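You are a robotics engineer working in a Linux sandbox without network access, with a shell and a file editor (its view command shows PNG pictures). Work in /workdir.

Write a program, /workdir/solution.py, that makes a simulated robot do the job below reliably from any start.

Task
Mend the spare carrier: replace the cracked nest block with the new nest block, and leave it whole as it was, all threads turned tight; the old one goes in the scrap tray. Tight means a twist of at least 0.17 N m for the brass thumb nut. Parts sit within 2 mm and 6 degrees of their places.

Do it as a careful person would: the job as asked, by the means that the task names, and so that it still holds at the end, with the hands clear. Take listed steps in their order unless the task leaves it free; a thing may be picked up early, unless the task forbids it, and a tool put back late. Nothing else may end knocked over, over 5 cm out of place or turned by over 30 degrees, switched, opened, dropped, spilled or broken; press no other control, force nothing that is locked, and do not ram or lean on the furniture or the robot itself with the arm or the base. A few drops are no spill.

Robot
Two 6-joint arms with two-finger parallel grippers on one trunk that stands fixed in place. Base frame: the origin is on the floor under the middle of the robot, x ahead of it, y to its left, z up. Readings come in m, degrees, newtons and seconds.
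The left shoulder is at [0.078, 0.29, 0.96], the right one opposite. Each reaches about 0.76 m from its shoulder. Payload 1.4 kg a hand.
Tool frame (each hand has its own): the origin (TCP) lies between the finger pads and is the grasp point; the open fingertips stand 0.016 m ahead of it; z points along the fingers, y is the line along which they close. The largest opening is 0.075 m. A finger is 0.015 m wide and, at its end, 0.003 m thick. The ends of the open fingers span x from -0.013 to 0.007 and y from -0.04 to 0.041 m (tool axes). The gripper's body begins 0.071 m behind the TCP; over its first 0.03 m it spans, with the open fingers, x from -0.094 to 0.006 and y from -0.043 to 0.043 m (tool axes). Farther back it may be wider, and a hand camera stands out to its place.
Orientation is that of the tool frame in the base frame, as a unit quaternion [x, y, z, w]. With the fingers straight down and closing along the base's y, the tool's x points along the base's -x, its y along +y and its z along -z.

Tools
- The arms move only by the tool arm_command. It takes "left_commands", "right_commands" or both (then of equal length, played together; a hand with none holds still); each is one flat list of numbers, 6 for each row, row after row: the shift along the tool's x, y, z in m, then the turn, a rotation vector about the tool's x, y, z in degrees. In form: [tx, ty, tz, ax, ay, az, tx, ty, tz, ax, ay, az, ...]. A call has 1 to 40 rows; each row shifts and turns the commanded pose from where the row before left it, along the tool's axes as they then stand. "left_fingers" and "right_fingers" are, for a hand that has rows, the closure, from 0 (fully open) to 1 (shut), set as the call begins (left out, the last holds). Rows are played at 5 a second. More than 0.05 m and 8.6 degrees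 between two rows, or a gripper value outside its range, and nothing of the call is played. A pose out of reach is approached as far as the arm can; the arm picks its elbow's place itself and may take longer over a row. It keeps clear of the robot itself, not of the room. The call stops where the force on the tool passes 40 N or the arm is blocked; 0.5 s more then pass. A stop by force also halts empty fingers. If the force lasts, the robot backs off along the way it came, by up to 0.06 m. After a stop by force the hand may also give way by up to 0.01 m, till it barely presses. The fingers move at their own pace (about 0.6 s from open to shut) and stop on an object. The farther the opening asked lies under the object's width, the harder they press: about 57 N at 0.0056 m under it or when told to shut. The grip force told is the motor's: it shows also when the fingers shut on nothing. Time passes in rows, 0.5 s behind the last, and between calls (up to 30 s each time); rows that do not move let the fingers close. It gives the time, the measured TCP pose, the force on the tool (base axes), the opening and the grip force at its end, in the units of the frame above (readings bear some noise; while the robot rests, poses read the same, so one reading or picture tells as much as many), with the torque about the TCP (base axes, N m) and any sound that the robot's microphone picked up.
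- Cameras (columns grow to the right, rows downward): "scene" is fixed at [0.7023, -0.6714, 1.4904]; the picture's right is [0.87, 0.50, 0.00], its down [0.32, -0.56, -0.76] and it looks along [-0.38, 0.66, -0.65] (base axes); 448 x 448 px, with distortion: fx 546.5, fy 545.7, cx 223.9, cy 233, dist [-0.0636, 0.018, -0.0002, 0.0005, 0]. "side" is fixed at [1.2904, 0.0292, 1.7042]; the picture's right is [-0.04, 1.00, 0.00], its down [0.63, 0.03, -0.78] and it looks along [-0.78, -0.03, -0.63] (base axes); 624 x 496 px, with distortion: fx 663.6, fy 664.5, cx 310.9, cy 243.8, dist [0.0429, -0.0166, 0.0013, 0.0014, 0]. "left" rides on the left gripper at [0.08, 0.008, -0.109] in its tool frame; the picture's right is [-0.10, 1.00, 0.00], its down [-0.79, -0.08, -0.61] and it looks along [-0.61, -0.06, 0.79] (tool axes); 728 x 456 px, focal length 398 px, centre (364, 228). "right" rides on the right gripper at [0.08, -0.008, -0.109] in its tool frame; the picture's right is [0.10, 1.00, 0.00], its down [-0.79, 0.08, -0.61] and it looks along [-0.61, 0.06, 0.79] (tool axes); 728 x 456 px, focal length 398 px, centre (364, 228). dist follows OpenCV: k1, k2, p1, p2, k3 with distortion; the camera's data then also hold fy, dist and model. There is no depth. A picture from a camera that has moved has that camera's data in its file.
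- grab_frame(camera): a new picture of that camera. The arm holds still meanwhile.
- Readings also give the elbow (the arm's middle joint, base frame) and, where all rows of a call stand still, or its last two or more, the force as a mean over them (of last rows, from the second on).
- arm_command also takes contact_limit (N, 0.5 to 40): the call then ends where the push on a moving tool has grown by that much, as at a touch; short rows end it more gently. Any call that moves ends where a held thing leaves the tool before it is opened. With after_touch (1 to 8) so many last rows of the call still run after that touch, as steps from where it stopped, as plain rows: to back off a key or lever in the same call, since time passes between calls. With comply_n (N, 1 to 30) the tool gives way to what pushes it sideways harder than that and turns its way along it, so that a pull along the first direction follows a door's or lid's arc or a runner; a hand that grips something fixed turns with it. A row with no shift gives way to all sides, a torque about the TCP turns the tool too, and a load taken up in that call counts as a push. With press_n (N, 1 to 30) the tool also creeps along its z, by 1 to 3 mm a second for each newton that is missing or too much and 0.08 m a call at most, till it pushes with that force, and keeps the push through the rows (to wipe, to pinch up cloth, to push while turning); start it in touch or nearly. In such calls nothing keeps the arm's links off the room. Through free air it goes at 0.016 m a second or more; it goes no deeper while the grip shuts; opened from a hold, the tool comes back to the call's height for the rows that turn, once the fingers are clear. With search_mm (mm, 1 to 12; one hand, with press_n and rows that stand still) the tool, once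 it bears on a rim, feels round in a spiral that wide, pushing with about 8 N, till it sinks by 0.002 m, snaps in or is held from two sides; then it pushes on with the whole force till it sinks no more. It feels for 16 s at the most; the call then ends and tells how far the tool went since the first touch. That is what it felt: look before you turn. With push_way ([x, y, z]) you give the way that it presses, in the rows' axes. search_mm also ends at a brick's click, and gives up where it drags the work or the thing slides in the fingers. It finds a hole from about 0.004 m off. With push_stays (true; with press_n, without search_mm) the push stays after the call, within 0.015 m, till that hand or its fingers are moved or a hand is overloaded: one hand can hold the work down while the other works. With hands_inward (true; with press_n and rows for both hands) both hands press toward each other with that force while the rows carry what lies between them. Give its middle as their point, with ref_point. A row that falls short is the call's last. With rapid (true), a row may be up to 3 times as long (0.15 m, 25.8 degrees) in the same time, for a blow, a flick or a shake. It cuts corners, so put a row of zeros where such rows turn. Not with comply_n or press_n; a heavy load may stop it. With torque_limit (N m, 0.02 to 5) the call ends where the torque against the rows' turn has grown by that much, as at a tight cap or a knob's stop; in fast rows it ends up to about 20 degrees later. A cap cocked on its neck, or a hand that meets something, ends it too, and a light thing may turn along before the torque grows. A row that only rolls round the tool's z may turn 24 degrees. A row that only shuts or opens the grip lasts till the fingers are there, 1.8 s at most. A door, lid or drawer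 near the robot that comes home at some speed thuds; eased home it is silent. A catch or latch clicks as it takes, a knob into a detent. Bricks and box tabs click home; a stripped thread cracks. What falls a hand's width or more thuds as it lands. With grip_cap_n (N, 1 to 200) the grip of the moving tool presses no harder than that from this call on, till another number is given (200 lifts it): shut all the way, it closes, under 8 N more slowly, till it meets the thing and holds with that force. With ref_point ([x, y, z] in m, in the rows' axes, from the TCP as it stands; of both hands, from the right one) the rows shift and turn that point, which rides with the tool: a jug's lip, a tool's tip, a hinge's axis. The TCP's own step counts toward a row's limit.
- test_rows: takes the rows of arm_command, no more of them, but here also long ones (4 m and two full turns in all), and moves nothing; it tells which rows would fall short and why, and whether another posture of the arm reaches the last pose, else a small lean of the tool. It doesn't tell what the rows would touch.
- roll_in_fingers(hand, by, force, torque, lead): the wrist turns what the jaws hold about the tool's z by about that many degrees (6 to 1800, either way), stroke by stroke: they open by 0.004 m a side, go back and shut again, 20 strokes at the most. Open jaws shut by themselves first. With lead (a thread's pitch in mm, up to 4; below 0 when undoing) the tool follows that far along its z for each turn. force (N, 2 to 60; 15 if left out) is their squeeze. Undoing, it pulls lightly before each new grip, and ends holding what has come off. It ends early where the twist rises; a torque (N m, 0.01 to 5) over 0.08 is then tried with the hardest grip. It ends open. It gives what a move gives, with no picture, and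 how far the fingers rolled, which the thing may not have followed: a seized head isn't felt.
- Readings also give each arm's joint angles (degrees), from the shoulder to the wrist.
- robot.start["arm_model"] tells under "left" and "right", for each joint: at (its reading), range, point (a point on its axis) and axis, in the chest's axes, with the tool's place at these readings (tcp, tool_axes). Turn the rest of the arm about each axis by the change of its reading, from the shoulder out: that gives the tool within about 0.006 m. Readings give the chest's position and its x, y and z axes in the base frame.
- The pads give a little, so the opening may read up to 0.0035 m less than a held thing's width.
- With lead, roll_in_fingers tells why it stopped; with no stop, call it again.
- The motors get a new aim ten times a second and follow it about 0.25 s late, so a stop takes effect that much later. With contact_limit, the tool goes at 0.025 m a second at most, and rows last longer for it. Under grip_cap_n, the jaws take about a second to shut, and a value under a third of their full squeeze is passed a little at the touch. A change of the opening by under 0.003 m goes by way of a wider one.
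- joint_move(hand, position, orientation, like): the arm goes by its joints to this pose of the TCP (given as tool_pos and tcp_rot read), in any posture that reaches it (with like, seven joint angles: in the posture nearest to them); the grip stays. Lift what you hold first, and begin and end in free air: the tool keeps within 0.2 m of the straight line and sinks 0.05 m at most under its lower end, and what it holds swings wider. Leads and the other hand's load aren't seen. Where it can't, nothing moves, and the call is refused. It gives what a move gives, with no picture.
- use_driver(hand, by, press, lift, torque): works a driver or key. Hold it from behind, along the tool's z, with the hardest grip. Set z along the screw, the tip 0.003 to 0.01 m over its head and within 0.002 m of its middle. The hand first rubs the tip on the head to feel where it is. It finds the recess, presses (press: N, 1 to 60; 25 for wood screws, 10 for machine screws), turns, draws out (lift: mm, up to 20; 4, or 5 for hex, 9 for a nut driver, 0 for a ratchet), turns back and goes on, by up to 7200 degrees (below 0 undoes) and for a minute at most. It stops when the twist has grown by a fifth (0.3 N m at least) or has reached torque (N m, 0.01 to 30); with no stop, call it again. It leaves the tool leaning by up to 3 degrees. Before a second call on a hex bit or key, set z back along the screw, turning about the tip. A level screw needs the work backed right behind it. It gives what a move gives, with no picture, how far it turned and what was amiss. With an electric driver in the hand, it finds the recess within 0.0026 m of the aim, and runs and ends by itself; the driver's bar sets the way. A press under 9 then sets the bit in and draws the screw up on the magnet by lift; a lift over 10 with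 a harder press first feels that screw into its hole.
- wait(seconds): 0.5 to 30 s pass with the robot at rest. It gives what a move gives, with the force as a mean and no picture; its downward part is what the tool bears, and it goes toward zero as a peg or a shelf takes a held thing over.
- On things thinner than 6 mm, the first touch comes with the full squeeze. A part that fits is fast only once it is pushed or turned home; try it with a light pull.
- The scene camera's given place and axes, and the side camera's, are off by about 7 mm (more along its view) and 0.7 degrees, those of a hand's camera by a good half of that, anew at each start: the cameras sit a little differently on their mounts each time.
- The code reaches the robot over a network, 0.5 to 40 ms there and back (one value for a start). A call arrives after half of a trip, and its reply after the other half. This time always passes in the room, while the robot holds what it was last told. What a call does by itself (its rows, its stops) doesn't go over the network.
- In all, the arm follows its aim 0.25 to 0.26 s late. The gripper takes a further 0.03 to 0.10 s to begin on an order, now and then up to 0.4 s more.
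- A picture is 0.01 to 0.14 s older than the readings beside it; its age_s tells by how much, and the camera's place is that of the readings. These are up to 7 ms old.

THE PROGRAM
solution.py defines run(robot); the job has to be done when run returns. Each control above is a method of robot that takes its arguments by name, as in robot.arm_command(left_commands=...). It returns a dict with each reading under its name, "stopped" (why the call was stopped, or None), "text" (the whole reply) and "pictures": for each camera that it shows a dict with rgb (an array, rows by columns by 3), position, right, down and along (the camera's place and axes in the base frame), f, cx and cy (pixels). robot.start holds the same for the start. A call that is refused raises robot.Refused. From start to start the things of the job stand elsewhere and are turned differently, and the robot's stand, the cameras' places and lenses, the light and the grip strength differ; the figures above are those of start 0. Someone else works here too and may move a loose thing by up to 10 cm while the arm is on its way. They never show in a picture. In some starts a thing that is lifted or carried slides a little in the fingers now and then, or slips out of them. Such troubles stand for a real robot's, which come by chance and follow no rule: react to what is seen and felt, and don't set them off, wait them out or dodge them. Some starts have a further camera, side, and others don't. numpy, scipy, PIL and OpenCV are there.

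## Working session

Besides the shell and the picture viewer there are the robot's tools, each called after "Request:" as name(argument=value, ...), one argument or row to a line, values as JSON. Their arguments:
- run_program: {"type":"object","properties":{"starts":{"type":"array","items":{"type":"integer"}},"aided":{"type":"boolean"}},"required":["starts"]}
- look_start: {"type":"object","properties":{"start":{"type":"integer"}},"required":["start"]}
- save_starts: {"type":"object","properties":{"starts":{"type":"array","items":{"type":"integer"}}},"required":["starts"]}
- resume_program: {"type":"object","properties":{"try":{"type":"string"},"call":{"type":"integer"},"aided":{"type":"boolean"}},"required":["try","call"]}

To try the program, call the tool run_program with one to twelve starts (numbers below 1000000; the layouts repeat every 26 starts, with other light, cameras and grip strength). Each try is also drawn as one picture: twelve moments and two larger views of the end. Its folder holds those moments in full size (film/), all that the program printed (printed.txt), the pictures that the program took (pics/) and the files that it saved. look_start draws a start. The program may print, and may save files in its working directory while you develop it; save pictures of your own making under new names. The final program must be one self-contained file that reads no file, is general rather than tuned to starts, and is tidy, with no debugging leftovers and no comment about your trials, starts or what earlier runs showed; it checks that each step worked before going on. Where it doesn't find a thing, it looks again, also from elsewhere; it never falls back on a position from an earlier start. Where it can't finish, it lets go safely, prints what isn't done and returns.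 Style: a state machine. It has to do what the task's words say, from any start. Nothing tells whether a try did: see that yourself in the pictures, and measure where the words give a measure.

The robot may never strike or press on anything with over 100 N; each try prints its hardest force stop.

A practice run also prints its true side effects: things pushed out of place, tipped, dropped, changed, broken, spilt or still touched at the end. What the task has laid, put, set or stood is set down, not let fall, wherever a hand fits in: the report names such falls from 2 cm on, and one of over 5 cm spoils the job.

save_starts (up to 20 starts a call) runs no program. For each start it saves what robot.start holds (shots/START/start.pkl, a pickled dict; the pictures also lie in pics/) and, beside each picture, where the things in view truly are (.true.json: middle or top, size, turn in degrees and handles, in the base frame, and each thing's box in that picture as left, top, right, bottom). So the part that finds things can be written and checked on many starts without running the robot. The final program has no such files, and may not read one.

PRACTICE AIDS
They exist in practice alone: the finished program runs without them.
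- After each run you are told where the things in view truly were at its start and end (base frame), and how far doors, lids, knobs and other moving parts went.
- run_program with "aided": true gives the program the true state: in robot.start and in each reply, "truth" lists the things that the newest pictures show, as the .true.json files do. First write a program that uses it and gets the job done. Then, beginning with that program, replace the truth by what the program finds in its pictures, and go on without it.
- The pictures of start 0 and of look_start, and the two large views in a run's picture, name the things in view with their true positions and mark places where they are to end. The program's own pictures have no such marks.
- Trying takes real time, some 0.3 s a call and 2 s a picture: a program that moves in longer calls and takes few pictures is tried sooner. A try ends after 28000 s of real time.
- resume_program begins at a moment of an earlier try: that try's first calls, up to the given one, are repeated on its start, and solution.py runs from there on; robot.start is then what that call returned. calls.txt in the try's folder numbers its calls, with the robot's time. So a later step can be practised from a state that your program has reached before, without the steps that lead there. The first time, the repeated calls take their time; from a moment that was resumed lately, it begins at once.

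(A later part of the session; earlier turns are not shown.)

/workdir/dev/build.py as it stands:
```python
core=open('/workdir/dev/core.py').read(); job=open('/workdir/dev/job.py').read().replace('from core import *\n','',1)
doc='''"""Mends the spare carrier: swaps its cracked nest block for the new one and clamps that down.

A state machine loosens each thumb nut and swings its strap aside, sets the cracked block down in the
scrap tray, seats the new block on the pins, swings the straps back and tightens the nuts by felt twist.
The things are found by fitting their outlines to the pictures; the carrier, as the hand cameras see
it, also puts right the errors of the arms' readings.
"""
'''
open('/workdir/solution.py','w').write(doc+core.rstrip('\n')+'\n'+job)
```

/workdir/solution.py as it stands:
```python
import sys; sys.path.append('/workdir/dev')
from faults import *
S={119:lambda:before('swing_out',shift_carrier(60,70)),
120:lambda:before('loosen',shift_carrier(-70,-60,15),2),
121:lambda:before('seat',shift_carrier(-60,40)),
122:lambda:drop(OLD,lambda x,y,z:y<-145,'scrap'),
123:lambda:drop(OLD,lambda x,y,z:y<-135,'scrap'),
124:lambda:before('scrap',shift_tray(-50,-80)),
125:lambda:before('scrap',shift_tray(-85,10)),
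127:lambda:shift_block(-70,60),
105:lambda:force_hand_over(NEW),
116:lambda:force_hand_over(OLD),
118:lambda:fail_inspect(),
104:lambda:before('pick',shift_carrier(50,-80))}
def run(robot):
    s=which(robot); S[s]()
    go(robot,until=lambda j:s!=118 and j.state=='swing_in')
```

```bash
cd /workdir && sed -n 1,480p dev/job.py
```

```text
from core import *


# ---------------------------------------------------------------- what is known of the bench

BLOCK_FACES = [(x, y, 24) for x in (-18, -11, 11, 18) for y in (-18, -9, 0, 9, 18)]
LEANS = [(pitch, 0) for pitch in (-34, -17, 17, 34)] + [(0, roll) for roll in (-42, -28, -14, 14, 28, 42)]
TRAY_FLOOR = [(x, y, 4) for x in (-45, 0, 45) for y in (-58, -29, 0, 29, 58)]
TRAY_FLOOR_HEIGHT = 4.0
OLD, NEW = 'brown', 'yellow'


def forward_of(pose, direction=0.0):
    """The pose of a thing that looks the same when turned by half a turn, with its x nearer to the direction."""
    return pose if abs(wrap(heading(pose) - direction)) <= 90 else pose @ at(yaw=180)


class Bench:
    """Finds the things in pictures, and keeps the poses of the carrier and its parts."""

    def __init__(self, robot):
        self.robot = robot
        self.cameras = [name for name in ('scene', 'side') if name in robot.start['pictures']]
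        self.carrier, self.known = None, {}
        self.parts = {'block': (BLOCK, np.eye(4))}
        for end in (1, -1):
            self.parts['strap', end] = STRAP, at(0, end * STUD, STRAP_FOOT)
            self.parts['nut', end] = NUT, at(0, end * STUD, STRAP_TOP)
        self.unsure = set()

    def overviews(self):
        for name in self.cameras:
            yield View(self.robot.grab_frame(camera=name)['pictures'][name])

    def solids(self, but=None):
        """The carrier and its parts as they stand, for hiding what lies behind them."""
        parts = [(shape, self.carrier @ pose) for name, (shape, pose) in self.parts.items() if name != but]
        return [(CARRIER, self.carrier)] + parts

    def assembly(self):
        """The outline of the carrier with those parts whose place is certain."""
        shape = Outline([(CARRIER, np.eye(4))] + [part for name, part in self.parts.items() if name not in self.unsure])
        shape.parts += [self.parts[name] for name in self.unsure if name in self.parts]
        return shape

    def spot_carrier(self, view):
        """The carrier anywhere in a picture, starting from patches that may be a nut or the old block."""
        shape = self.assembly()
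        seeds = [(place, (-STUD, STUD)) for place in view.patches('yellow', PLATE + 0.03, 700)[:6]]
        seeds += [(place, (0,)) for place in view.patches(OLD, PLATE + 0.02, 2400)[:3]]
        for place, shifts in seeds:
            poses = [level(place, PLATE, yaw) @ at(y=y) for yaw in range(-90, 90, 5) for y in shifts]
            pose, share, count = view.match(shape, poses, 12, spread(10, 8, 2, 3))
            if share > 0.55 and count > 200:
                return pose
        return None

    def see(self, arm, view=None, held=()):
        """A picture from the hand, by which the carrier's pose and the arm's errors are put right."""
        view, shape, pose = view or arm.look(), self.assembly(), None
        known = self.known.get(arm.hand)
        if known is not None:
            pose, share, count = self.carrier_near(view, known, held)
        if known is None or share < 0.55 or count < 80:
            near = self.carrier if known is None else known
            poses = [near @ at(z=z, yaw=yaw) for yaw in range(-12, 13, 3) for z in (-15, -5, 5, 15)]
            pose, share, count = view.match(shape, poses, 46, spread(20, 15, 4, 5), held)
            if share < 0.55 or count < 120:
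                pose = self.spot_carrier(view)
        if pose is None:
            self.known.pop(arm.hand, None)
            raise Trouble('the carrier is not where it was last seen')
        return self.placed(arm, view, pose)

    def glance(self, arm):
        """The same from a hand that holds part of the carrier, and is so low that it may not make it out."""
        view = arm.look()
        pose, share, count = self.carrier_near(view, self.known[arm.hand])
        return self.placed(arm, view, pose) if share >= 0.55 and count >= 80 else view

    def carrier_near(self, view, known, held=()):
        return view.match(self.assembly(), [known @ at(z=z) for z in (-3, 0, 3)], 7, spread(5, 4, 1, 1.5), held)

    def placed(self, arm, view, pose):
        """Takes note of the carrier's pose in a view, and gives the view with its own pose put right."""
        known = self.known.get(arm.hand)
        moved = known is None or (np.abs(offset(pose, known))[[0, 1, 5]] > (6, 6, 2.5)).any()
        if moved and known is not None:
            self.known.clear()
        self.carrier = self.known[arm.hand] = arm.learn(levelled(pose, PLATE) if moved else known, pose, moved)
        if known is not None and (np.abs(offset(pose, known))[[0, 1, 5]] > (25, 25, 12)).any():
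            raise Trouble('the carrier has moved')
        view.pose = self.carrier @ inv(pose) @ view.pose
        return view

    def nut_rise(self, view, end):
        """How far (mm) a nut stands above its seat, or None if its outline is too faint."""
        others = self.solids(('nut', end))
        poses = [self.carrier @ at(0, end * STUD, STRAP_TOP + rise) for rise in np.arange(-1, 9, 0.5)]
        start = view.search(NUT, poses, blur=1, others=others)[0]
        pose, share, count = view.fit(NUT, start, spread(0.1, 3, 0.1, 0.01), (3, 2, 2), others)
        if share < 0.5 or count < 25:
            return None
        height = offset(pose, self.carrier)[2]
        self.parts['nut', end] = NUT, at(0, end * STUD, height)
        return height - STRAP_TOP

    def fit_strap(self, view, end, states, blur):
        """Fits of a strap, begun from the likeliest of some angles and heights: share, count, angle, height."""
        others = self.solids(('strap', end))
        poses = [self.carrier @ self.strap_pose(end, *state) for state in states]
        for start in view.search(STRAP, poses, blur=blur, others=others, keep=5):
            pose, share, count = view.fit(STRAP, start, spread(0.4, 1.5, 1.5, 3), (2 * blur, blur + 1, 2, 2), others)
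            local = inv(self.carrier) @ pose
            yield share, count, wrap(end * heading(local) - 60, 180) + 60, local[2, 3] / MM

    def strap_state(self, view, end):
        """How far (degrees) a strap's heel is swung toward the robot, and its height (mm) over the plate."""
        states = [(angle, height) for angle in range(-30, 150, 2) for height in self.strap_rests(angle)]
        share, count, angle, height = max(self.fit_strap(view, end, states, 2), key=lambda fit: fit[0] * fit[1] ** 0.5)
        if share < 0.5 or count < 25:
            raise Trouble('a strap clamp is not seen on its stud')
        self.parts['strap', end] = STRAP, self.strap_pose(end, angle, height)
        return angle, height

    def held_strap_height(self, view, end, angle, height):
        """The height of a strap that the fingers hold near an angle and a height; that height if they hide it."""
        states = [(angle + turn, height + rise) for turn in range(-6, 7, 2) for rise in range(-4, 5)]
        share, count, _, seen = max(self.fit_strap(view, end, states, 1))
        return seen if share > 0.5 and count >= 15 else height

    @staticmethod
    def strap_rests(angle):
        """The heights at which a strap may lie: on its support, on the support's lugs, or on the plate."""
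        return [height for height, low, high in ((10, -8, 8), (14, -30, -2), (14, 2, 80), (0, 70, 110),
                                                 (10, 70, 80), (14, 100, 150)) if low <= angle <= high]

    @staticmethod
    def strap_pose(end, angle, height):
        """A strap's pose on the carrier, with y toward its heel."""
        return at(0, end * STUD, height, end * angle + (0 if end > 0 else 180))

    def block_near(self, view, colour, poses, reach, sigma, least=0.52):
        pose, share, count = view.match(BLOCK, poses, reach, sigma, self.solids('block'))
        return pose if share > least and count > 60 and view.share_of(colour, pose, BLOCK_FACES) > 0.5 else None

    def spot_block(self, view, colour, near=None):
        """A loose block anywhere in a picture: standing on the bench, in a tray or on the carrier, or else leaning."""
        places = view.patches(colour, TABLE + 0.02, 4200)[:5]
        if near is not None:
            places = sorted(places + [near[:2, 3]], key=lambda place: np.linalg.norm(place - near[:2, 3]))
        standing = [at(z=z, yaw=yaw) for yaw in range(-90, 90, 6) for z in (3, 14, 25)]
        leaning = [at(0, 0, z, yaw, *lean) @ at(z=-14) for yaw in range(-90, 90, 8) for z in (24, 36) for lean in LEANS]
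        return first(self.block_near(view, colour, [level(place, TABLE) @ pose for pose in poses], 24, spread(10, 10, 6, 4), least)
                     for poses, least in ((standing, 0.7), (standing + leaning, 0.52)) for place in places)

    def tray_near(self, view, poses, reach, others=()):
        pose, share, count = view.match(TRAY, poses, reach, spread(10, 3, 1, 3), self.solids() + list(others))
        found = share > 0.36 and count > 40 and view.share_of('orange', pose, TRAY_FLOOR, others) > 0.5
        return levelled(pose, TABLE) if found else None

    def spot_tray(self, view):
        return first(self.tray_near(view, [level(place, TABLE, yaw) for yaw in range(-90, 90, 4)], 20)
                     for place in view.patches('orange', TABLE + 0.02, 21000)[:2])


# ---------------------------------------------------------------- the job

LOOSE = 5.3         # mm that a nut is undone: the strap clears its lugs and the nut stays on the thread
PITCH = 1.0         # mm of a nut's thread
TIGHT = 0.17        # N m
NUT_GRIP, UNDO_GRIP, STRAP_GRIP, BLOCK_GRIP = 30.0, 45.0, 55.0, 50.0
SWUNG = 89.0        # degrees that a strap is swung to free the block
CARRY = 16.5        # mm over the plate at which a block passes above the pins and below the loosened nuts
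OVER_TRAY = 39.0    # mm over the scrap tray's floor at which a block passes above its rim
LANE = -55.0        # x of the free strip along the front of the plate
HOVER = 58.0        # mm over the plate at which the fingertips clear everything on the carrier
ROOM = 5.0          # degrees that every joint keeps from its limit
OWN_HAND = {1: 'left', -1: 'right'}


class Nut:
    """A thumb nut's height over its seat: its turns are counted, and pictures check the count."""

    def __init__(self):
        self.rise, self.tight, self.excess = 0.0, True, np.zeros(3)

    def turned(self, angle):
        self.rise += angle / 360 * PITCH

    def seen(self, rise):
        """Pictures overrule the count only as far as two of the last three differ from it beyond their own error."""
        if rise is None:
            return
        self.excess = np.r_[self.excess[1:], rise - self.rise]
        change = np.median(self.excess) - np.clip(np.median(self.excess), -0.5, 1.1)
        self.rise, self.excess = self.rise + change, self.excess - change


class Job:
    """The state machine. Each state looks first, does one step, checks it and names the next state."""
    TRIES = 6
    CARRYING = 'scrap', 'seat', 'hand_over'

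    def __init__(self, robot):
        self.robot, self.bench = robot, Bench(robot)
        self.arms = {hand: Arm(robot, hand) for hand in ('left', 'right')}
        self.arm, self.parked = self.arms['left'], set()
        self.nuts, self.end, self.wanted = {1: Nut(), -1: Nut()}, 1, OLD
        self.block, self.tray, self.in_hand = None, None, None
        self.left_to_do = ['free the cracked block', 'put it in the scrap tray', 'seat the new block',
                           'clamp it and tighten the nuts']
        self.state, self.visits = 'survey', Counter()

    def run(self):
        while self.state != 'finish':
            self.step()
        self.guarded(self.let_go)
        for arm in self.arms.values():
            self.guarded(self.park, arm)
        print('Not done: %s.' % '; '.join(self.left_to_do) if self.left_to_do else 'The carrier is mended.')

    def step(self):
        key = self.state, self.end, self.wanted
        self.visits[key] += 1
        try:
            self.state = getattr(self, self.state)() if self.visits[key] <= self.TRIES else self.give_up()
        except (Trouble, self.robot.Refused) as trouble:
            print('%s: %s' % (key[0], trouble))
            if self.state in self.CARRYING and self.holds_block() and self.visits[key] % 2:
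                return
            self.guarded(self.let_go)
            self.guarded(self.back_off, self.arm)
            if self.arm.astray:
                self.guarded(self.park, self.arm)
            if self.state in self.CARRYING:
                self.state = 'pick'

    def give_up(self):
        """A cracked block that is off the carrier but cannot be got into the tray does not hold up the rest."""
        if self.wanted == OLD and 'block' not in self.bench.parts and self.in_hand is None:
            self.wanted, self.block = NEW, None
            return 'pick'
        return 'finish'

    def guarded(self, action, *arguments):
        for _ in range(2):
            try:
                return action(*arguments)
            except (Trouble, self.robot.Refused) as trouble:
                print('%s: %s' % (action.__name__, trouble))

    def done(self, step):
        if step in self.left_to_do:
            self.left_to_do.remove(step)

    # ------------------------------------------------------------ getting about

    @property
    def carrier(self):
        return self.bench.known.get(self.arm.hand, self.bench.carrier)

    @property
    def nut(self):
        return self.nuts[self.end]

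    def holds_block(self):
        return self.in_hand is not None and self.arm.gripping and 40 < self.arm.opening < 46.5

    def let_go(self):
        """Sets a held block down on whatever lies below it, and frees the fingers."""
        arm = self.arm
        if self.holds_block():
            for _ in range(12):
                before = arm.pose
                arm.move(lifted(before, -9), pace=3)
                if before[2, 3] - arm.pose[2, 3] < 3 * MM:
                    break
            self.block = arm.pose @ self.in_hand
        self.in_hand = None
        if arm.gripping:
            arm.jaws(arm.opening + (4 if arm.opening < 21 else 12))

    @staticmethod
    def back_off(arm):
        """Lifts a hand that is low till it clears the things on the bench."""
        rise = (PLATE - arm.pose[2, 3]) / MM + HOVER + FINGERTIP
        if rise > 5 and arm.posture(lifted(arm.pose, rise)) is not None:
            arm.move(lifted(arm.pose, rise), pace=10)
        elif rise > 5:
            arm.follow([arm.raised(arm.joints, arm.pose[2, 3] + rise * MM * part / 6) for part in range(1, 7)])

    def park(self, arm):
        if arm.hand not in self.parked:
            side = 1 if arm.hand == 'left' else -1
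            self.back_off(arm)
            arm.travel(grip_pose(250, 470 * side, 1000, 30 * side, 12))
            self.parked.add(arm.hand)
            if arm.astray:
                self.guarded(arm.anchor)

    def use(self, hand):
        """Makes way for an arm; one that has not seen the carrier yet looks at it from well above."""
        self.park(self.arms['left' if hand == 'right' else 'right'])
        self.parked.discard(hand)
        self.arm = self.arms[hand]
        for attempt in range(3):
            if hand in self.bench.known:
                break
            if attempt:
                self.park(self.arm)
                self.parked.discard(hand)
                self.find_carrier()
            self.view_from_above(self.bench.carrier, (0, 35, -35)[attempt])
            self.guarded(self.bench.see, self.arm)
        if hand not in self.bench.known:
            raise Trouble('the %s hand does not see the carrier' % hand)
        return self.arm

    def view_from_above(self, thing, turn=0.0):
        """Brings the open hand to where its camera looks down on a thing."""
        arm = self.arm
        x, y = thing[:2, 3] - arm.chain.points[0, :2]
        facing = level(thing[:2, 3], PLATE, np.degrees(np.arctan2(y, x)))
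        pose = first(pose for ahead in (-55, -85, -25, -115, 5, -150) for pitch in (12, 22)
                     for pose in [facing @ grip_pose(ahead, 0, 95, turn, pitch)] if arm.room(pose) > ROOM)
        if pose is None:
            raise Trouble('the %s hand cannot get near enough to look' % arm.hand)
        if arm.opening < 70:
            arm.jaws(75)
        arm.travel(pose)

    def find_carrier(self):
        pose = first(self.bench.spot_carrier(view) for view in self.bench.overviews())
        if pose is not None:
            self.bench.carrier = levelled(pose, PLATE)
        return pose is not None

    # ------------------------------------------------------------ states

    def survey(self):
        """Finds the carrier, from the fixed cameras or else by looking along the bench."""
        for arm in self.arms.values():
            self.park(arm)
        if not self.find_carrier():
            pose = first(self.bench.spot_carrier(view) for view in self.sweep())
            if pose is None:
                raise Trouble('the carrier is not to be seen')
            self.bench.carrier = levelled(pose, PLATE)
        return 'loosen'

    def sweep(self):
        """Pictures from the hands, from several places over the bench."""
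        for hand, side in (('left', 1), ('right', -1)):
            self.park(self.arms['left' if hand == 'right' else 'right'])
            self.parked.discard(hand)
            self.arm = self.arms[hand]
            self.arm.jaws(75)
            for yaw in (-40, -10, 20):
                self.arm.travel(at(0, 300 * side, 0, yaw * side) @ grip_pose(420, 0, 980, 0, 15))
                yield self.arm.look()

    def loosen(self):
        """Undoes a thumb nut as far as its thread safely allows."""
        self.nut.tight = False
        grasp = self.reach_nut(1)
        self.run_nut(grasp, LOOSE)
        self.leave_nut(grasp)
        return 'swing_out' if self.wanted == OLD else 'swing_in'

    def swing_out(self):
        """Lifts a strap out of its support and lays it crosswise beside the block."""
        self.swing(SWUNG, 0.0)
        if self.end > 0:
            self.end = -1
            return 'loosen'
        self.done('free the cracked block')
        self.block = self.carrier
        return 'pick'

    def pick(self):
        """Takes the wanted block, wherever it is, with a hand that can also bring it to its goal."""
        bench = self.bench
        if self.wanted == OLD:
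            self.find_tray()
        if 'block' in bench.parts:
            self.block = self.carrier @ bench.parts['block'][1]
        else:
            self.find_block()
        if self.wanted == OLD and self.in_tray(self.block):
            return self.scrapped()
        if self.wanted == NEW and self.seated(self.block):
            return self.new_seated()
        hand, pitch, turn, direct = self.plan_pick()
        arm = self.use(hand)
        if 'block' in bench.parts:
            self.block = self.carrier @ bench.parts['block'][1]
        arm.jaws(58)
        self.block = forward_of(self.block, turn)
        arm.travel(self.over(self.block, pitch))
        self.block = forward_of(self.see_block(), turn)
        arm.move(lifted(self.block_grip(self.block, pitch), 18))
        arm.settle(lifted(self.block_grip(self.block, pitch), 18), 1.5, 3)
        self.block = forward_of(self.see_block(), turn)
        grip = self.block_grip(self.block, pitch)
        arm.move(grip, pace=5)
        arm.settle(grip, 2, 1.5, 3)
        arm.jaws(0, BLOCK_GRIP)
        bench.parts.pop('block', None)
        self.in_hand = inv(arm.pose) @ self.block
        if not self.holds_block():
            raise Trouble('the fingers shut to %.0f mm, not on the block' % arm.opening)
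        raised = level(self.block[:2, 3], max(self.block[2, 3] + 0.006, PLATE + CARRY * MM), heading(self.block))
        self.carry(raised, pace=4)
        self.measure_in_hand(arm.look())
        arm.settle(raised @ inv(self.in_hand), 2.5, 2, 3)
        return 'hand_over' if not direct else 'scrap' if self.wanted == OLD else 'seat'

    def scrap(self):
        """Sets the cracked block down in the scrap tray."""
        arm = self.arm
        for short in (0, 30, 15):
            self.carry(*self.route(self.place_in_tray() @ at(-short, 0, OVER_TRAY)))
            view = arm.look()
            self.measure_in_hand(view)
            before, poses = self.tray, [self.tray @ at(yaw=yaw) for yaw in range(-15, 16, 3)]
            self.tray = self.bench.tray_near(view, poses, 60, [(BLOCK, arm.pose @ self.in_hand)])
            if self.tray is None:
                self.find_tray()
            elif np.linalg.norm(self.tray[:2, 3] - before[:2, 3]) < 0.04:
                break
        spot = self.place_in_tray()
        self.carry(lifted(spot, OVER_TRAY), lifted(spot, 6), pace=6)
        self.set_down(spot)
        self.block = self.bench.spot_block(arm.look(), OLD, spot)
        if self.block is None or not self.in_tray(self.block):
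            raise Trouble('the cracked block is not seen in the scrap tray')
        return self.scrapped()

    def scrapped(self):
        self.done('put it in the scrap tray')
        self.wanted, self.block = NEW, None
        return 'pick'

    def hand_over(self):
        """Sets the block down on the front of the plate, where either hand can take it."""
        spot = self.carrier @ at(LANE)
        self.carry(*self.route(lifted(spot, CARRY)))
        self.see_held()
        spot = self.carrier @ at(LANE)
        self.carry(lifted(spot, 6), pace=5)
        self.set_down(spot)
        return 'pick'

    def seat(self):
        """Slides the new block in under the nuts and lowers it on to the two pins."""
        arm = self.arm
        self.carry(*self.route(self.carrier @ at(LANE, 0, CARRY)))
        self.see_held()
        self.hold_at(at(-36, 0, CARRY), 1.5)
        for _ in range(4):
            self.hold_at(at(0, 0, CARRY), 1.5)
            for _ in range(4):
                self.see_held()
                miss = offset(arm.pose @ self.in_hand, self.carrier)
                if np.hypot(*miss[:2]) + 0.55 * abs(miss[5]) < 0.9 and miss[2] < 12.5:
                    break
                self.hold_at(at(0, 0, 10.5), 0.45)
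            if self.press_home():
                break
        else:
            self.carry(self.carrier @ at(0, 0, CARRY), self.carrier @ at(LANE, 0, CARRY), pace=6)
            raise Trouble('the new block does not go on to the pins')
        self.set_down(self.carrier)
        view = self.bench.see(arm)
        self.block = self.bench.block_near(view, NEW, [self.carrier @ at(z=z) for z in (0, 4, 8)], 5, spread(3, 4, 4, 3))
        if self.block is None or not self.seated(self.block):
            raise Trouble('the new block is not seen sitting flat on the pins')
        return self.new_seated()
```

```bash
cd /workdir && sed -n 480,947p dev/job.py
```

```text
    def new_seated(self):
        self.bench.parts['block'] = BLOCK, np.eye(4)
        self.done('seat the new block')
        self.end = 1
        return 'swing_in'

    def swing_in(self):
        """Lifts a strap, swings its toe over the block and lowers its heel into the support."""
        self.swing(0.0, STRAP_FOOT)
        return 'tighten'

    def tighten(self):
        """Runs a thumb nut down, and then turns it by steps till the twist is felt to be enough."""
        grasp = self.reach_nut(-1)
        self.run_nut(grasp, 0.3)
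        self.snug(grasp)
        self.nut.tight = True
        self.leave_nut(grasp)
        if self.nuts[-self.end].tight:
            return 'inspect'
        self.end = -self.end
        return 'swing_in'

    def inspect(self):
        """Looks at each end of the carrier, and goes back to a clamp that has shifted."""
        bench = self.bench
        for self.end in (self.end, -self.end):
            arm = self.use(OWN_HAND[self.end])
            arm.jaws(33)
            arm.travel(self.heel_pose(self.plan_heel(), 0, 40))
            view = bench.see(arm)
            angle, height = bench.strap_state(view, self.end)
            if abs(angle) > 5.5 or abs(height - STRAP_FOOT) > 2:
                print('inspect: a strap lies at %.0f degrees and %.0f mm' % (angle, height))
                return 'loosen'
        block = bench.block_near(view, NEW, [self.carrier], 4, spread(3, 3, 3, 3))
        if block is None or not self.seated(block):
            raise Trouble('the new block is not seen in its place')
        self.done('clamp it and tighten the nuts')
        return 'finish'

    # ------------------------------------------------------------ the nuts

    def plan_turns(self):
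        """The hand, pitch and range of yaw with which the nut is best turned."""
        plans = []
        for hand in OWN_HAND[self.end], OWN_HAND[-self.end]:
            carrier = self.bench.known.get(hand, self.bench.carrier)
            for pitch in (10, 15, 20, 25):
                yaws = []
                for yaw in range(-170, 171, 5):
                    poses = (carrier @ grip_pose(0, self.end * STUD, z, yaw, pitch) for z in (HOVER - 4, 28))
                    yaws = yaws + [yaw] if all(self.arms[hand].room(pose) > ROOM + 2 for pose in poses) else []
                    if len(yaws) > 8:
                        worth = yaws[-1] - yaws[0] - 5 * pitch + 40 * (hand == self.arm.hand)
                        plans.append((worth, hand, pitch, float(yaws[0]), float(yaws[-1])))
        if not plans:
            raise Trouble('a thumb nut is out of reach')
        return max(plans)[1:]

    def nut_pose(self, grasp, yaw, above=0.0):
        """The fingers round the upper part of the nut, well above the strap."""
        height = STRAP_TOP + max(self.nut.rise + 5, 7) + 8 * np.sin(np.radians(grasp.pitch)) + above
        return self.carrier @ grip_pose(0, self.end * STUD, height, yaw, grasp.pitch)

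    def reach_nut(self, way):
        """Puts the open fingers round the nut, ready for a stroke: way is 1 to undo it and -1 to do it up."""
        for _ in range(3):
            hand, pitch, low, high = self.plan_turns()
            informed = hand in self.bench.known
            arm = self.use(hand)
            if informed:
                break
        grasp = SimpleNamespace(pitch=pitch, way=way, yaw=0.0)
        grasp.start, grasp.stop = (low, high)[::way]
        self.bench.unsure.add(('nut', self.end))
        arm.jaws(39)
        for grasp.yaw in (grasp.stop, (low + high) / 2, grasp.start):
            arm.travel(self.carrier @ grip_pose(0, self.end * STUD, HOVER - 4, grasp.yaw, pitch))
            view = self.bench.see(arm)
        self.nut.seen(self.bench.nut_rise(view, self.end))
        arm.settle(self.nut_pose(grasp, grasp.yaw, 16), 2, 3)
        arm.move(self.nut_pose(grasp, grasp.yaw), pace=5)
        return grasp

    def leave_nut(self, grasp):
        self.bench.parts['nut', self.end] = NUT, at(0, self.end * STUD, STRAP_TOP + self.nut.rise)
        self.bench.unsure.discard(('nut', self.end))
        self.arm.move(self.carrier @ grip_pose(0, self.end * STUD, HOVER, grasp.yaw, grasp.pitch), pace=10)

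    def roll(self, grasp, yaw, holding, **options):
        """Turns the hand about the stud: with the thread if it holds the nut, else in a low arch."""
        count, turn = int(abs(yaw - grasp.yaw) / (16 if holding else 20)) + 1, yaw - grasp.yaw
        poses = [self.nut_pose(grasp, grasp.yaw + share * turn,
                               share * turn / 360 * PITCH if holding else 3 * min(1, 5 * share, 4 * (1 - share)))
                 for share in np.arange(1, count + 1) / count]
        before = self.arm.joints[5]
        try:
            self.arm.move(*poses, swing=24, **options)
        except Trouble:
            turn = np.sign(turn) * abs(np.degrees(self.arm.joints[5] - before))
            raise
        finally:
            grasp.yaw += turn
            self.nut.turned(turn * holding)

    def ready_at_nut(self, grasp, yaw):
        """Brings the open fingers round to a yaw, keeping them above the strap."""
        arm = self.arm
        if abs(grasp.yaw - yaw) > 1:
            if arm.miss(self.nut_pose(grasp, grasp.yaw))[2] > 3 * MM:
                arm.move(self.nut_pose(grasp, grasp.yaw, 3), pace=4)
            self.roll(grasp, yaw, False)
        arm.settle(self.nut_pose(grasp, yaw), 2.0, 1.5, 4)
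        if np.linalg.norm(arm.miss(self.nut_pose(grasp, yaw))[:3]) > 6 * MM:
            raise Trouble('the fingers do not get round the nut')

    def take_nut(self, grasp, yaw, force):
        self.ready_at_nut(grasp, yaw)
        self.arm.jaws(0, force)
        if not 20.5 < self.arm.opening < 26:
            raise Trouble('the fingers shut to %.0f mm, not on the nut' % self.arm.opening)

    def run_nut(self, grasp, goal):
        """Turns the nut, stroke by stroke, to a height over its seat."""
        for _ in range(30):
            wanted = (goal - self.nut.rise) * grasp.way / PITCH * 360
            if wanted < 30:
                return
            self.take_nut(grasp, grasp.start, UNDO_GRIP if grasp.way > 0 and self.nut.rise < 1 else NUT_GRIP)
            self.roll(grasp, grasp.start + grasp.way * min(wanted, abs(grasp.stop - grasp.start)), True)
            self.arm.jaws(39)
            self.nut.seen(self.bench.nut_rise(self.bench.see(self.arm), self.end))
        raise Trouble('the thumb nut does not follow the fingers')

    def snug(self, grasp):
        """Tightens by small steps; the twist is the reading less that of the same steps with an empty hand."""
        arm, middle = self.arm, (grasp.start + grasp.stop) / 2
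        half = min(45, (grasp.start - grasp.stop) / 2)
        yaws = np.linspace(middle + half, middle - half, 9)
        self.ready_at_nut(grasp, yaws[0])
        friction = []
        for yaw in yaws[1:]:
            self.roll(grasp, yaw, False, rest=3)
            friction.append(arm.moment[2])
        friction = np.convolve(np.pad(friction, 1, 'edge'), [0.25, 0.5, 0.25], 'valid')
        force = NUT_GRIP
        for _ in range(7):
            self.take_nut(grasp, yaws[0], force)
            twists = [0.0, 0.0]
            for yaw, idle in zip(yaws[1:], friction):
                self.roll(grasp, yaw, True, rest=3)
                twists.append(arm.moment[2] - idle)
                if np.mean(twists[-2:]) > 1.7 * TIGHT or np.median(twists[-4:]) > 1.3 * TIGHT:
                    arm.jaws(39)
                    if (self.bench.nut_rise(self.bench.see(arm), self.end) or 0) > 1.6:
                        raise Trouble('the thumb nut is stiff but stands above its seat')
                    self.nut.rise = 0.0
                    return
            arm.jaws(39)
            if np.median(twists) > 0.5 * TIGHT:
                force += 7
        raise Trouble('the thumb nut does not get tight')

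    # ------------------------------------------------------------ the straps

    def heel_pose(self, grasp, angle, height):
        """The fingers across a strap's heel, leaning outward so that they keep off the nut."""
        strap = self.carrier @ Bench.strap_pose(self.end, angle, height)
        return strap @ grip_pose(0, grasp.out, grasp.up, -90, grasp.pitch)

    def plan_heel(self):
        for least in (15, ROOM):
            for pitch in (38, 42, 34):
                grasp = SimpleNamespace(pitch=pitch, out=17.2, up=12.6)
                if self.arm.room(*[self.heel_pose(grasp, angle, z) for angle in (0, 45, 90) for z in (0, 40)]) > least:
                    return grasp
        raise Trouble('a strap clamp is out of reach')

    def swing(self, goal, rest):
        """Takes a strap by its heel, lifts it against the nut, swings it to an angle and lays it down."""
        bench, end = self.bench, self.end
        arm = self.use(OWN_HAND[end])
        grasp = self.plan_heel()
        bench.unsure.add(('strap', end))
        arm.jaws(33)
        angle = wrap(end * heading(bench.parts['strap', end][1]) - 60, 180) + 60
        for _ in range(3):
            arm.travel(self.heel_pose(grasp, angle, 40))
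            view, before = bench.see(arm), angle
            angle, height = bench.strap_state(view, end)
            if abs(angle - before) < 15:
                break
        if not self.lies(angle, height, goal, rest):
            top = STRAP_FOOT + self.nut.rise
            self.take_heel(grasp, angle, min(bench.strap_rests(angle) or [height], key=lambda z: abs(z - height)))
            self.turn_heel(grasp, angle, goal, self.lift_heel(grasp, angle, top))
            self.lay_heel(grasp, goal, rest, top)
            arm.jaws(33)
            if arm.opening < 29:
                arm.jaws(22)
            arm.move(self.heel_pose(grasp, goal, max(rest, 4) + 10) @ at(z=-8), self.heel_pose(grasp, goal, 40), pace=8)
            angle, height = bench.strap_state(bench.see(arm), end)
        if not self.lies(angle, height, goal, rest):
            raise Trouble('the strap lies at %.0f degrees and %.0f mm, not at %.0f and %.0f' % (angle, height, goal, rest))

    @staticmethod
    def lies(angle, height, goal, rest):
        return abs(angle - goal) < (4.2 if rest else 7) and abs(height - rest) < 2

    def take_heel(self, grasp, angle, height):
        """Grips a strap: above the support's lugs, or on the plate as deep as the lug beside it allows."""
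        arm, low = self.arm, height < 5
        if low:
            grasp.out, grasp.up = 20.5, 10.8
        for short in (16, 6):
            near = self.heel_pose(grasp, angle, height) @ at(z=-short)
            arm.move(near, pace=8)
            arm.settle(near, 1.8, 1.5, 4, near[:3, 2])
            self.bench.see(arm)
        grip = self.heel_pose(grasp, angle, height)
        if low:
            arm.move(grip, grip @ at(z=4), pace=3)
            arm.move(arm.pose)
        else:
            arm.move(grip, pace=3)
            arm.settle(grip, 2.0, 0.9, 5)
        if arm.miss(grip)[:3] @ grip[:3, 2] > (4.5 if low else 2.5) * MM:
            raise Trouble('the fingers do not get down beside the strap')
        arm.jaws(0, STRAP_GRIP)
        self.check_heel()
        self.bench.glance(arm)
        grasp.out, grasp.up = offset(arm.pose @ at(-1, 0, FINGERTIP), self.carrier @ Bench.strap_pose(self.end, angle, height))[1:3]

    def check_heel(self):
        if not 16.5 < self.arm.opening < 21:
            raise Trouble('the fingers are %.0f mm apart, not on the strap' % self.arm.opening)

    def heel_height(self, grasp, angle):
        """The held strap's height over the plate, going by the hand."""
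        return -self.arm.miss(self.heel_pose(grasp, angle, 0))[2] / MM

    def lift_heel(self, grasp, angle, top):
        """Draws the strap up against the nut; gives the height to aim at for keeping it there."""
        for pull in (7, 11, 15):
            self.arm.move(self.heel_pose(grasp, angle, top + pull), pace=4)
            self.check_heel()
            view = self.bench.see(self.arm)
            if self.bench.held_strap_height(view, self.end, angle, min(top, self.heel_height(grasp, angle))) > top - 1.2:
                return top + pull
        raise Trouble('the strap does not rise to the nut')

    def turn_heel(self, grasp, angle, goal, height):
        """Swings the lifted strap; where its heel first passes a lug, a picture shows if it has caught."""
        lug = 16 if goal > angle else 66
        for stop in (lug, goal) if min(angle, goal) + 5 < lug < max(angle, goal) - 5 else (goal,):
            before = heading(self.carrier)
            turn = np.linspace(angle, stop, int(abs(stop - angle) / 7) + 2)[1:]
            self.arm.move(*[self.heel_pose(grasp, step, height) for step in turn])
            self.check_heel()
            self.bench.see(self.arm)
            if abs(wrap(heading(self.carrier) - before)) > 5:
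                raise Trouble('the carrier turns with the strap')
            angle = stop

    def lay_heel(self, grasp, angle, rest, top):
        """Lowers the strap into its support, rocking it where it stays on a lug; or else
        toward the plate, as far as the fingers have room to open."""
        arm = self.arm
        arm.settle(self.heel_pose(grasp, angle, top - 0.5), 1.2, 2.5, 3)
        if not rest:
            lowest = self.heel_pose(grasp, angle, np.clip(20 - grasp.up, 4, 10))
            arm.move(lowest, pace=4)
            arm.settle(lowest, 2, 2, 3)
            return
        for rock in (0, 4, -4, 8, -8):
            arm.move(self.heel_pose(grasp, angle + rock, rest - 3), pace=4)
            if rock:
                arm.move(self.heel_pose(grasp, angle, rest - 3), pace=4)
            if self.heel_height(grasp, angle) < rest + 2:
                break
        arm.settle(self.heel_pose(grasp, angle, rest), 1.2, 3, 2)

    # ------------------------------------------------------------ the blocks

    @staticmethod
    def block_grip(block, pitch):
        """The fingers on the two ends of a block's raised middle."""
        return block @ grip_pose(3, 0, 18, 0, pitch)

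    def over(self, block, pitch):
        return self.block_grip(level(block[:2, 3], PLATE + (HOVER - 18) * MM, heading(block)), pitch)

    def in_tray(self, block):
        """Whether a block stands on the scrap tray's floor, rather than leaning on its rim."""
        x, y, z = offset(block, self.tray)[:3]
        return abs(x) < 48 and abs(y) < 60 and z < 18 and tilt(block) < 10

    def seated(self, block):
        miss = offset(forward_of(block, heading(self.carrier)), self.carrier)
        return (np.abs(miss) < (1.5, 1.5, 1.5, 2, 2.5, 2.5)).all()

    def find_tray(self):
        """Finds the scrap tray, with the arms out of the way if need be."""
        bench = self.bench
        self.tray = first(bench.spot_tray(view) for view in bench.overviews())
        if self.tray is None and self.in_hand is None:
            for arm in self.arms.values():
                self.park(arm)
            self.tray = first(bench.spot_tray(view) for views in (bench.overviews(), self.sweep()) for view in views)
        if self.tray is None:
            if self.in_hand is not None:
                self.carry(*self.route(self.carrier @ at(LANE, 0, CARRY)))
            raise Trouble('the scrap tray is not to be seen')

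    def find_block(self):
        """Finds a loose block: where it was last, else by the fixed cameras, else by looking along the bench."""
        bench, last, self.block = self.bench, self.block, None
        for views in (None, bench.overviews(), self.cleared(), self.sweep()):
            rough = last if views is None else first(bench.spot_block(view, self.wanted) for view in views)
            if rough is not None:
                self.use(min(self.arms, key=lambda hand: np.linalg.norm(self.arms[hand].chain.points[0, :2] - rough[:2, 3])))
                self.view_from_above(rough)
                self.block = bench.spot_block(self.arm.look(), self.wanted, rough)
                if self.block is not None:
                    return
        raise Trouble('the %s block is not to be seen' % self.wanted)

    def cleared(self):
        """Pictures from the fixed cameras with both arms out of the way."""
        for arm in self.arms.values():
            self.park(arm)
        yield from self.bench.overviews()

    def see_block(self):
        """The block's pose afresh, from the hand above it."""
        bench, arm = self.bench, self.arm
        if 'block' in bench.parts:
            bench.see(arm)
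            return self.carrier @ bench.parts['block'][1]
        view = arm.look()
        poses = [self.block @ at(z=z, yaw=yaw) for z in (-4, 0, 4) for yaw in (-6, -3, 0, 3, 6)]
        pose = bench.block_near(view, self.wanted, poses, 16, spread(8, 4, 2, 4))
        if pose is None:
            raise Trouble('the block is no longer where it was')
        return levelled(pose, pose[2, 3]) if tilt(pose) < 4 else pose

    def spot_in_tray(self, arm, tray, in_hand):
        """Where in the scrap tray the arm can best set the block down, or None."""
        spots = []
        for x, y in ((0, 0), (-8, 0), (0, 20), (0, -20), (-8, 20), (-8, -20)):
            for yaw in range(-75, 76, 15):
                spot = level(apply(forward_of(tray), (x * MM, y * MM, 0))[:2], TABLE + TRAY_FLOOR_HEIGHT * MM, yaw)
                room = arm.room(*[lifted(spot, z) @ inv(in_hand) for z in (0, 55)])
                if room > ROOM:
                    spots.append((min(room, 18) - 0.3 * abs(x) - 0.1 * abs(y) - 0.03 * abs(yaw), len(spots), spot))
        return max(spots)[2] if spots else None

    def place_in_tray(self):
        spot = self.spot_in_tray(self.arm, self.tray, self.in_hand)
        if spot is None:
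            raise Trouble('the scrap tray is out of reach')
        return spot

    def plan_pick(self):
        """The hand, its pitch and its heading for taking the block, and whether it gets to the goal with it."""
        plans = []
        for hand, arm in self.arms.items():
            carrier = self.bench.known.get(hand, self.bench.carrier)
            for block in (self.block, self.block @ at(yaw=180)):
                for pitch in (28, 33, 38):
                    grip = self.block_grip(block, pitch)
                    room = arm.room(grip, self.over(block, pitch))
                    camera = offset(grip @ arm.mount, carrier)
                    if room < ROOM or camera[2] < 75 and np.hypot(camera[0], abs(camera[1]) - STUD) < 55:
                        continue
                    in_hand = inv(grip) @ block
                    if self.wanted == OLD:
                        direct = self.spot_in_tray(arm, self.tray, in_hand) is not None
                    else:
                        direct = arm.room(*[carrier @ at(z=z) @ inv(in_hand) for z in (0, 38)]) > ROOM
                    worth = 100 * direct + min(room, 15) - pitch + 5 * (hand == self.arm.hand) - 0.05 * abs(heading(block))
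                    plans.append((worth, hand, pitch, heading(block), direct))
        if not plans:
            raise Trouble('the block is out of reach')
        return max(plans)[1:]

    def route(self, goal):
        """Poses for a held block that lead to a goal round the front of the nuts, or else over them."""
        start = self.arm.pose @ self.in_hand
        (x0, y0), (x1, y1) = offset(start, self.carrier)[:2], offset(goal, self.carrier)[:2]
        turn = heading(self.carrier)
        if min(abs(y0), abs(y1)) > 115 and y0 * y1 > 0:
            return [goal]
        if abs(x0) < 45 and abs(y0) < 15:
            above = self.carrier @ at(x0, 0, CARRY)
        elif x0 > LANE + 15 and abs(y0) < 100:
            high = PLATE + 0.05
            return [level(start[:2, 3], high, heading(start)), level(goal[:2, 3], high, heading(goal)), goal]
        else:
            above = level(start[:2, 3], max(start[2, 3], goal[2, 3]), heading(start))
        height = above[2, 3]
        entry = level(apply(self.carrier, (LANE * MM, np.clip(y0, -125, 125) * MM, 0))[:2], height, turn)
        leave = level(apply(self.carrier, (LANE * MM, np.clip(y1, -100, 100) * MM, 0))[:2], goal[2, 3], turn)
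        return [above, entry, leave, goal]

    def carry(self, *poses, pace=14.0):
        """Moves the held block through poses, and checks that it is still held."""
        arm = self.arm
        try:
            arm.move(*[pose @ inv(self.in_hand) for pose in poses], pace=pace)
        finally:
            self.block = arm.pose @ self.in_hand
        if not self.holds_block():
            raise Trouble('the block has slipped out of the fingers')

    def hold_at(self, pose, within):
        """Brings the held block to a pose on the carrier; from too low down it goes up first."""
        goal, held = self.carrier @ pose, self.arm.pose @ self.in_hand
        x, y, z = offset(held, goal)[:3]
        self.carry(*[lifted(held, 2 - z)] * bool(z < -1.5 and np.hypot(x, y) > 3), goal, pace=6)
        self.arm.settle(goal @ inv(self.in_hand), within, 1.2)

    def measure_in_hand(self, view):
        """Finds how the block sits in the fingers, where it may have slid or tipped."""
        tool = self.arm.pose
        held = tool @ self.in_hand
        pinch = inv(held) @ tool @ at(z=8)
        poses = [held @ pinch @ at(pitch=pitch) @ inv(pinch) @ at(z=z) for pitch in range(-21, 22, 3) for z in range(-12, 4, 3)]
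        sigma = np.r_[np.array([4, 1.0, 4]) * MM, np.radians([1.5, 6, 1.5])]
        pose, share, count = view.match(BLOCK, poses, 6, sigma)
        if share < 0.45 or count < 40:
            raise Trouble('the block is not seen in the fingers')
        self.in_hand = inv(view.pose @ inv(self.arm.mount)) @ pose

    def see_held(self):
        view = self.arm.look()
        self.measure_in_hand(view)
        self.bench.see(self.arm, view, [(BLOCK, self.arm.pose @ self.in_hand)])

    def press_home(self):
        """Lowers the block from just over the pins, circling a little if it does not sink; tells if it is down."""
        for radius in (0, 1.2, 2.4):
            circle = [at(radius * np.cos(a), radius * np.sin(a), 2) for a in np.arange(8 * (radius > 0)) * np.pi / 4]
            self.carry(*[self.carrier @ pose for pose in circle + [at(z=-3)]], pace=2.5)
            if offset(self.block, self.carrier)[2] < 3:
                self.see_held()
                miss = offset(self.arm.pose @ self.in_hand, self.carrier)
                if miss[2] < 2 and np.abs(miss[3:5]).max() < 3:
                    return True
        return False

    def set_down(self, spot):
        """Presses the block lightly on to what bears it, lets go and lifts the hand clear."""
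        arm = self.arm
        self.carry(lifted(spot, -3), pace=3)
        arm.move(arm.pose)
        arm.jaws(57)
        self.in_hand = None
        arm.move(lifted(arm.pose, 20), pace=7)
        if arm.room(arm.pose @ at(z=-45)) > ROOM:
            arm.move(arm.pose @ at(z=-45))
        self.back_off(arm)


def run(robot):
    Job(robot).run()
```

```bash
cd /workdir && python3 dev/build.py && python3 -m py_compile solution.py && wc solution.py && awk '{ if (length($0) > 130) print FILENAME": "FNR": "length($0) }' solution.py | head -20; python3 -m pyflakes solution.py 2>&1 | head; grep -n "open(\|import " solution.py; cp solution.py dev/final_a.py
```

```text
 1693  9911 82728 solution.py
solution.py: 557: 140
solution.py: 900: 131
solution.py: 1459: 132
python3.13: No module named pyflakes
8:from collections import Counter
9:from types import SimpleNamespace
11:import cv2
12:import numpy as np
13:from scipy.spatial.transform import Rotation
```

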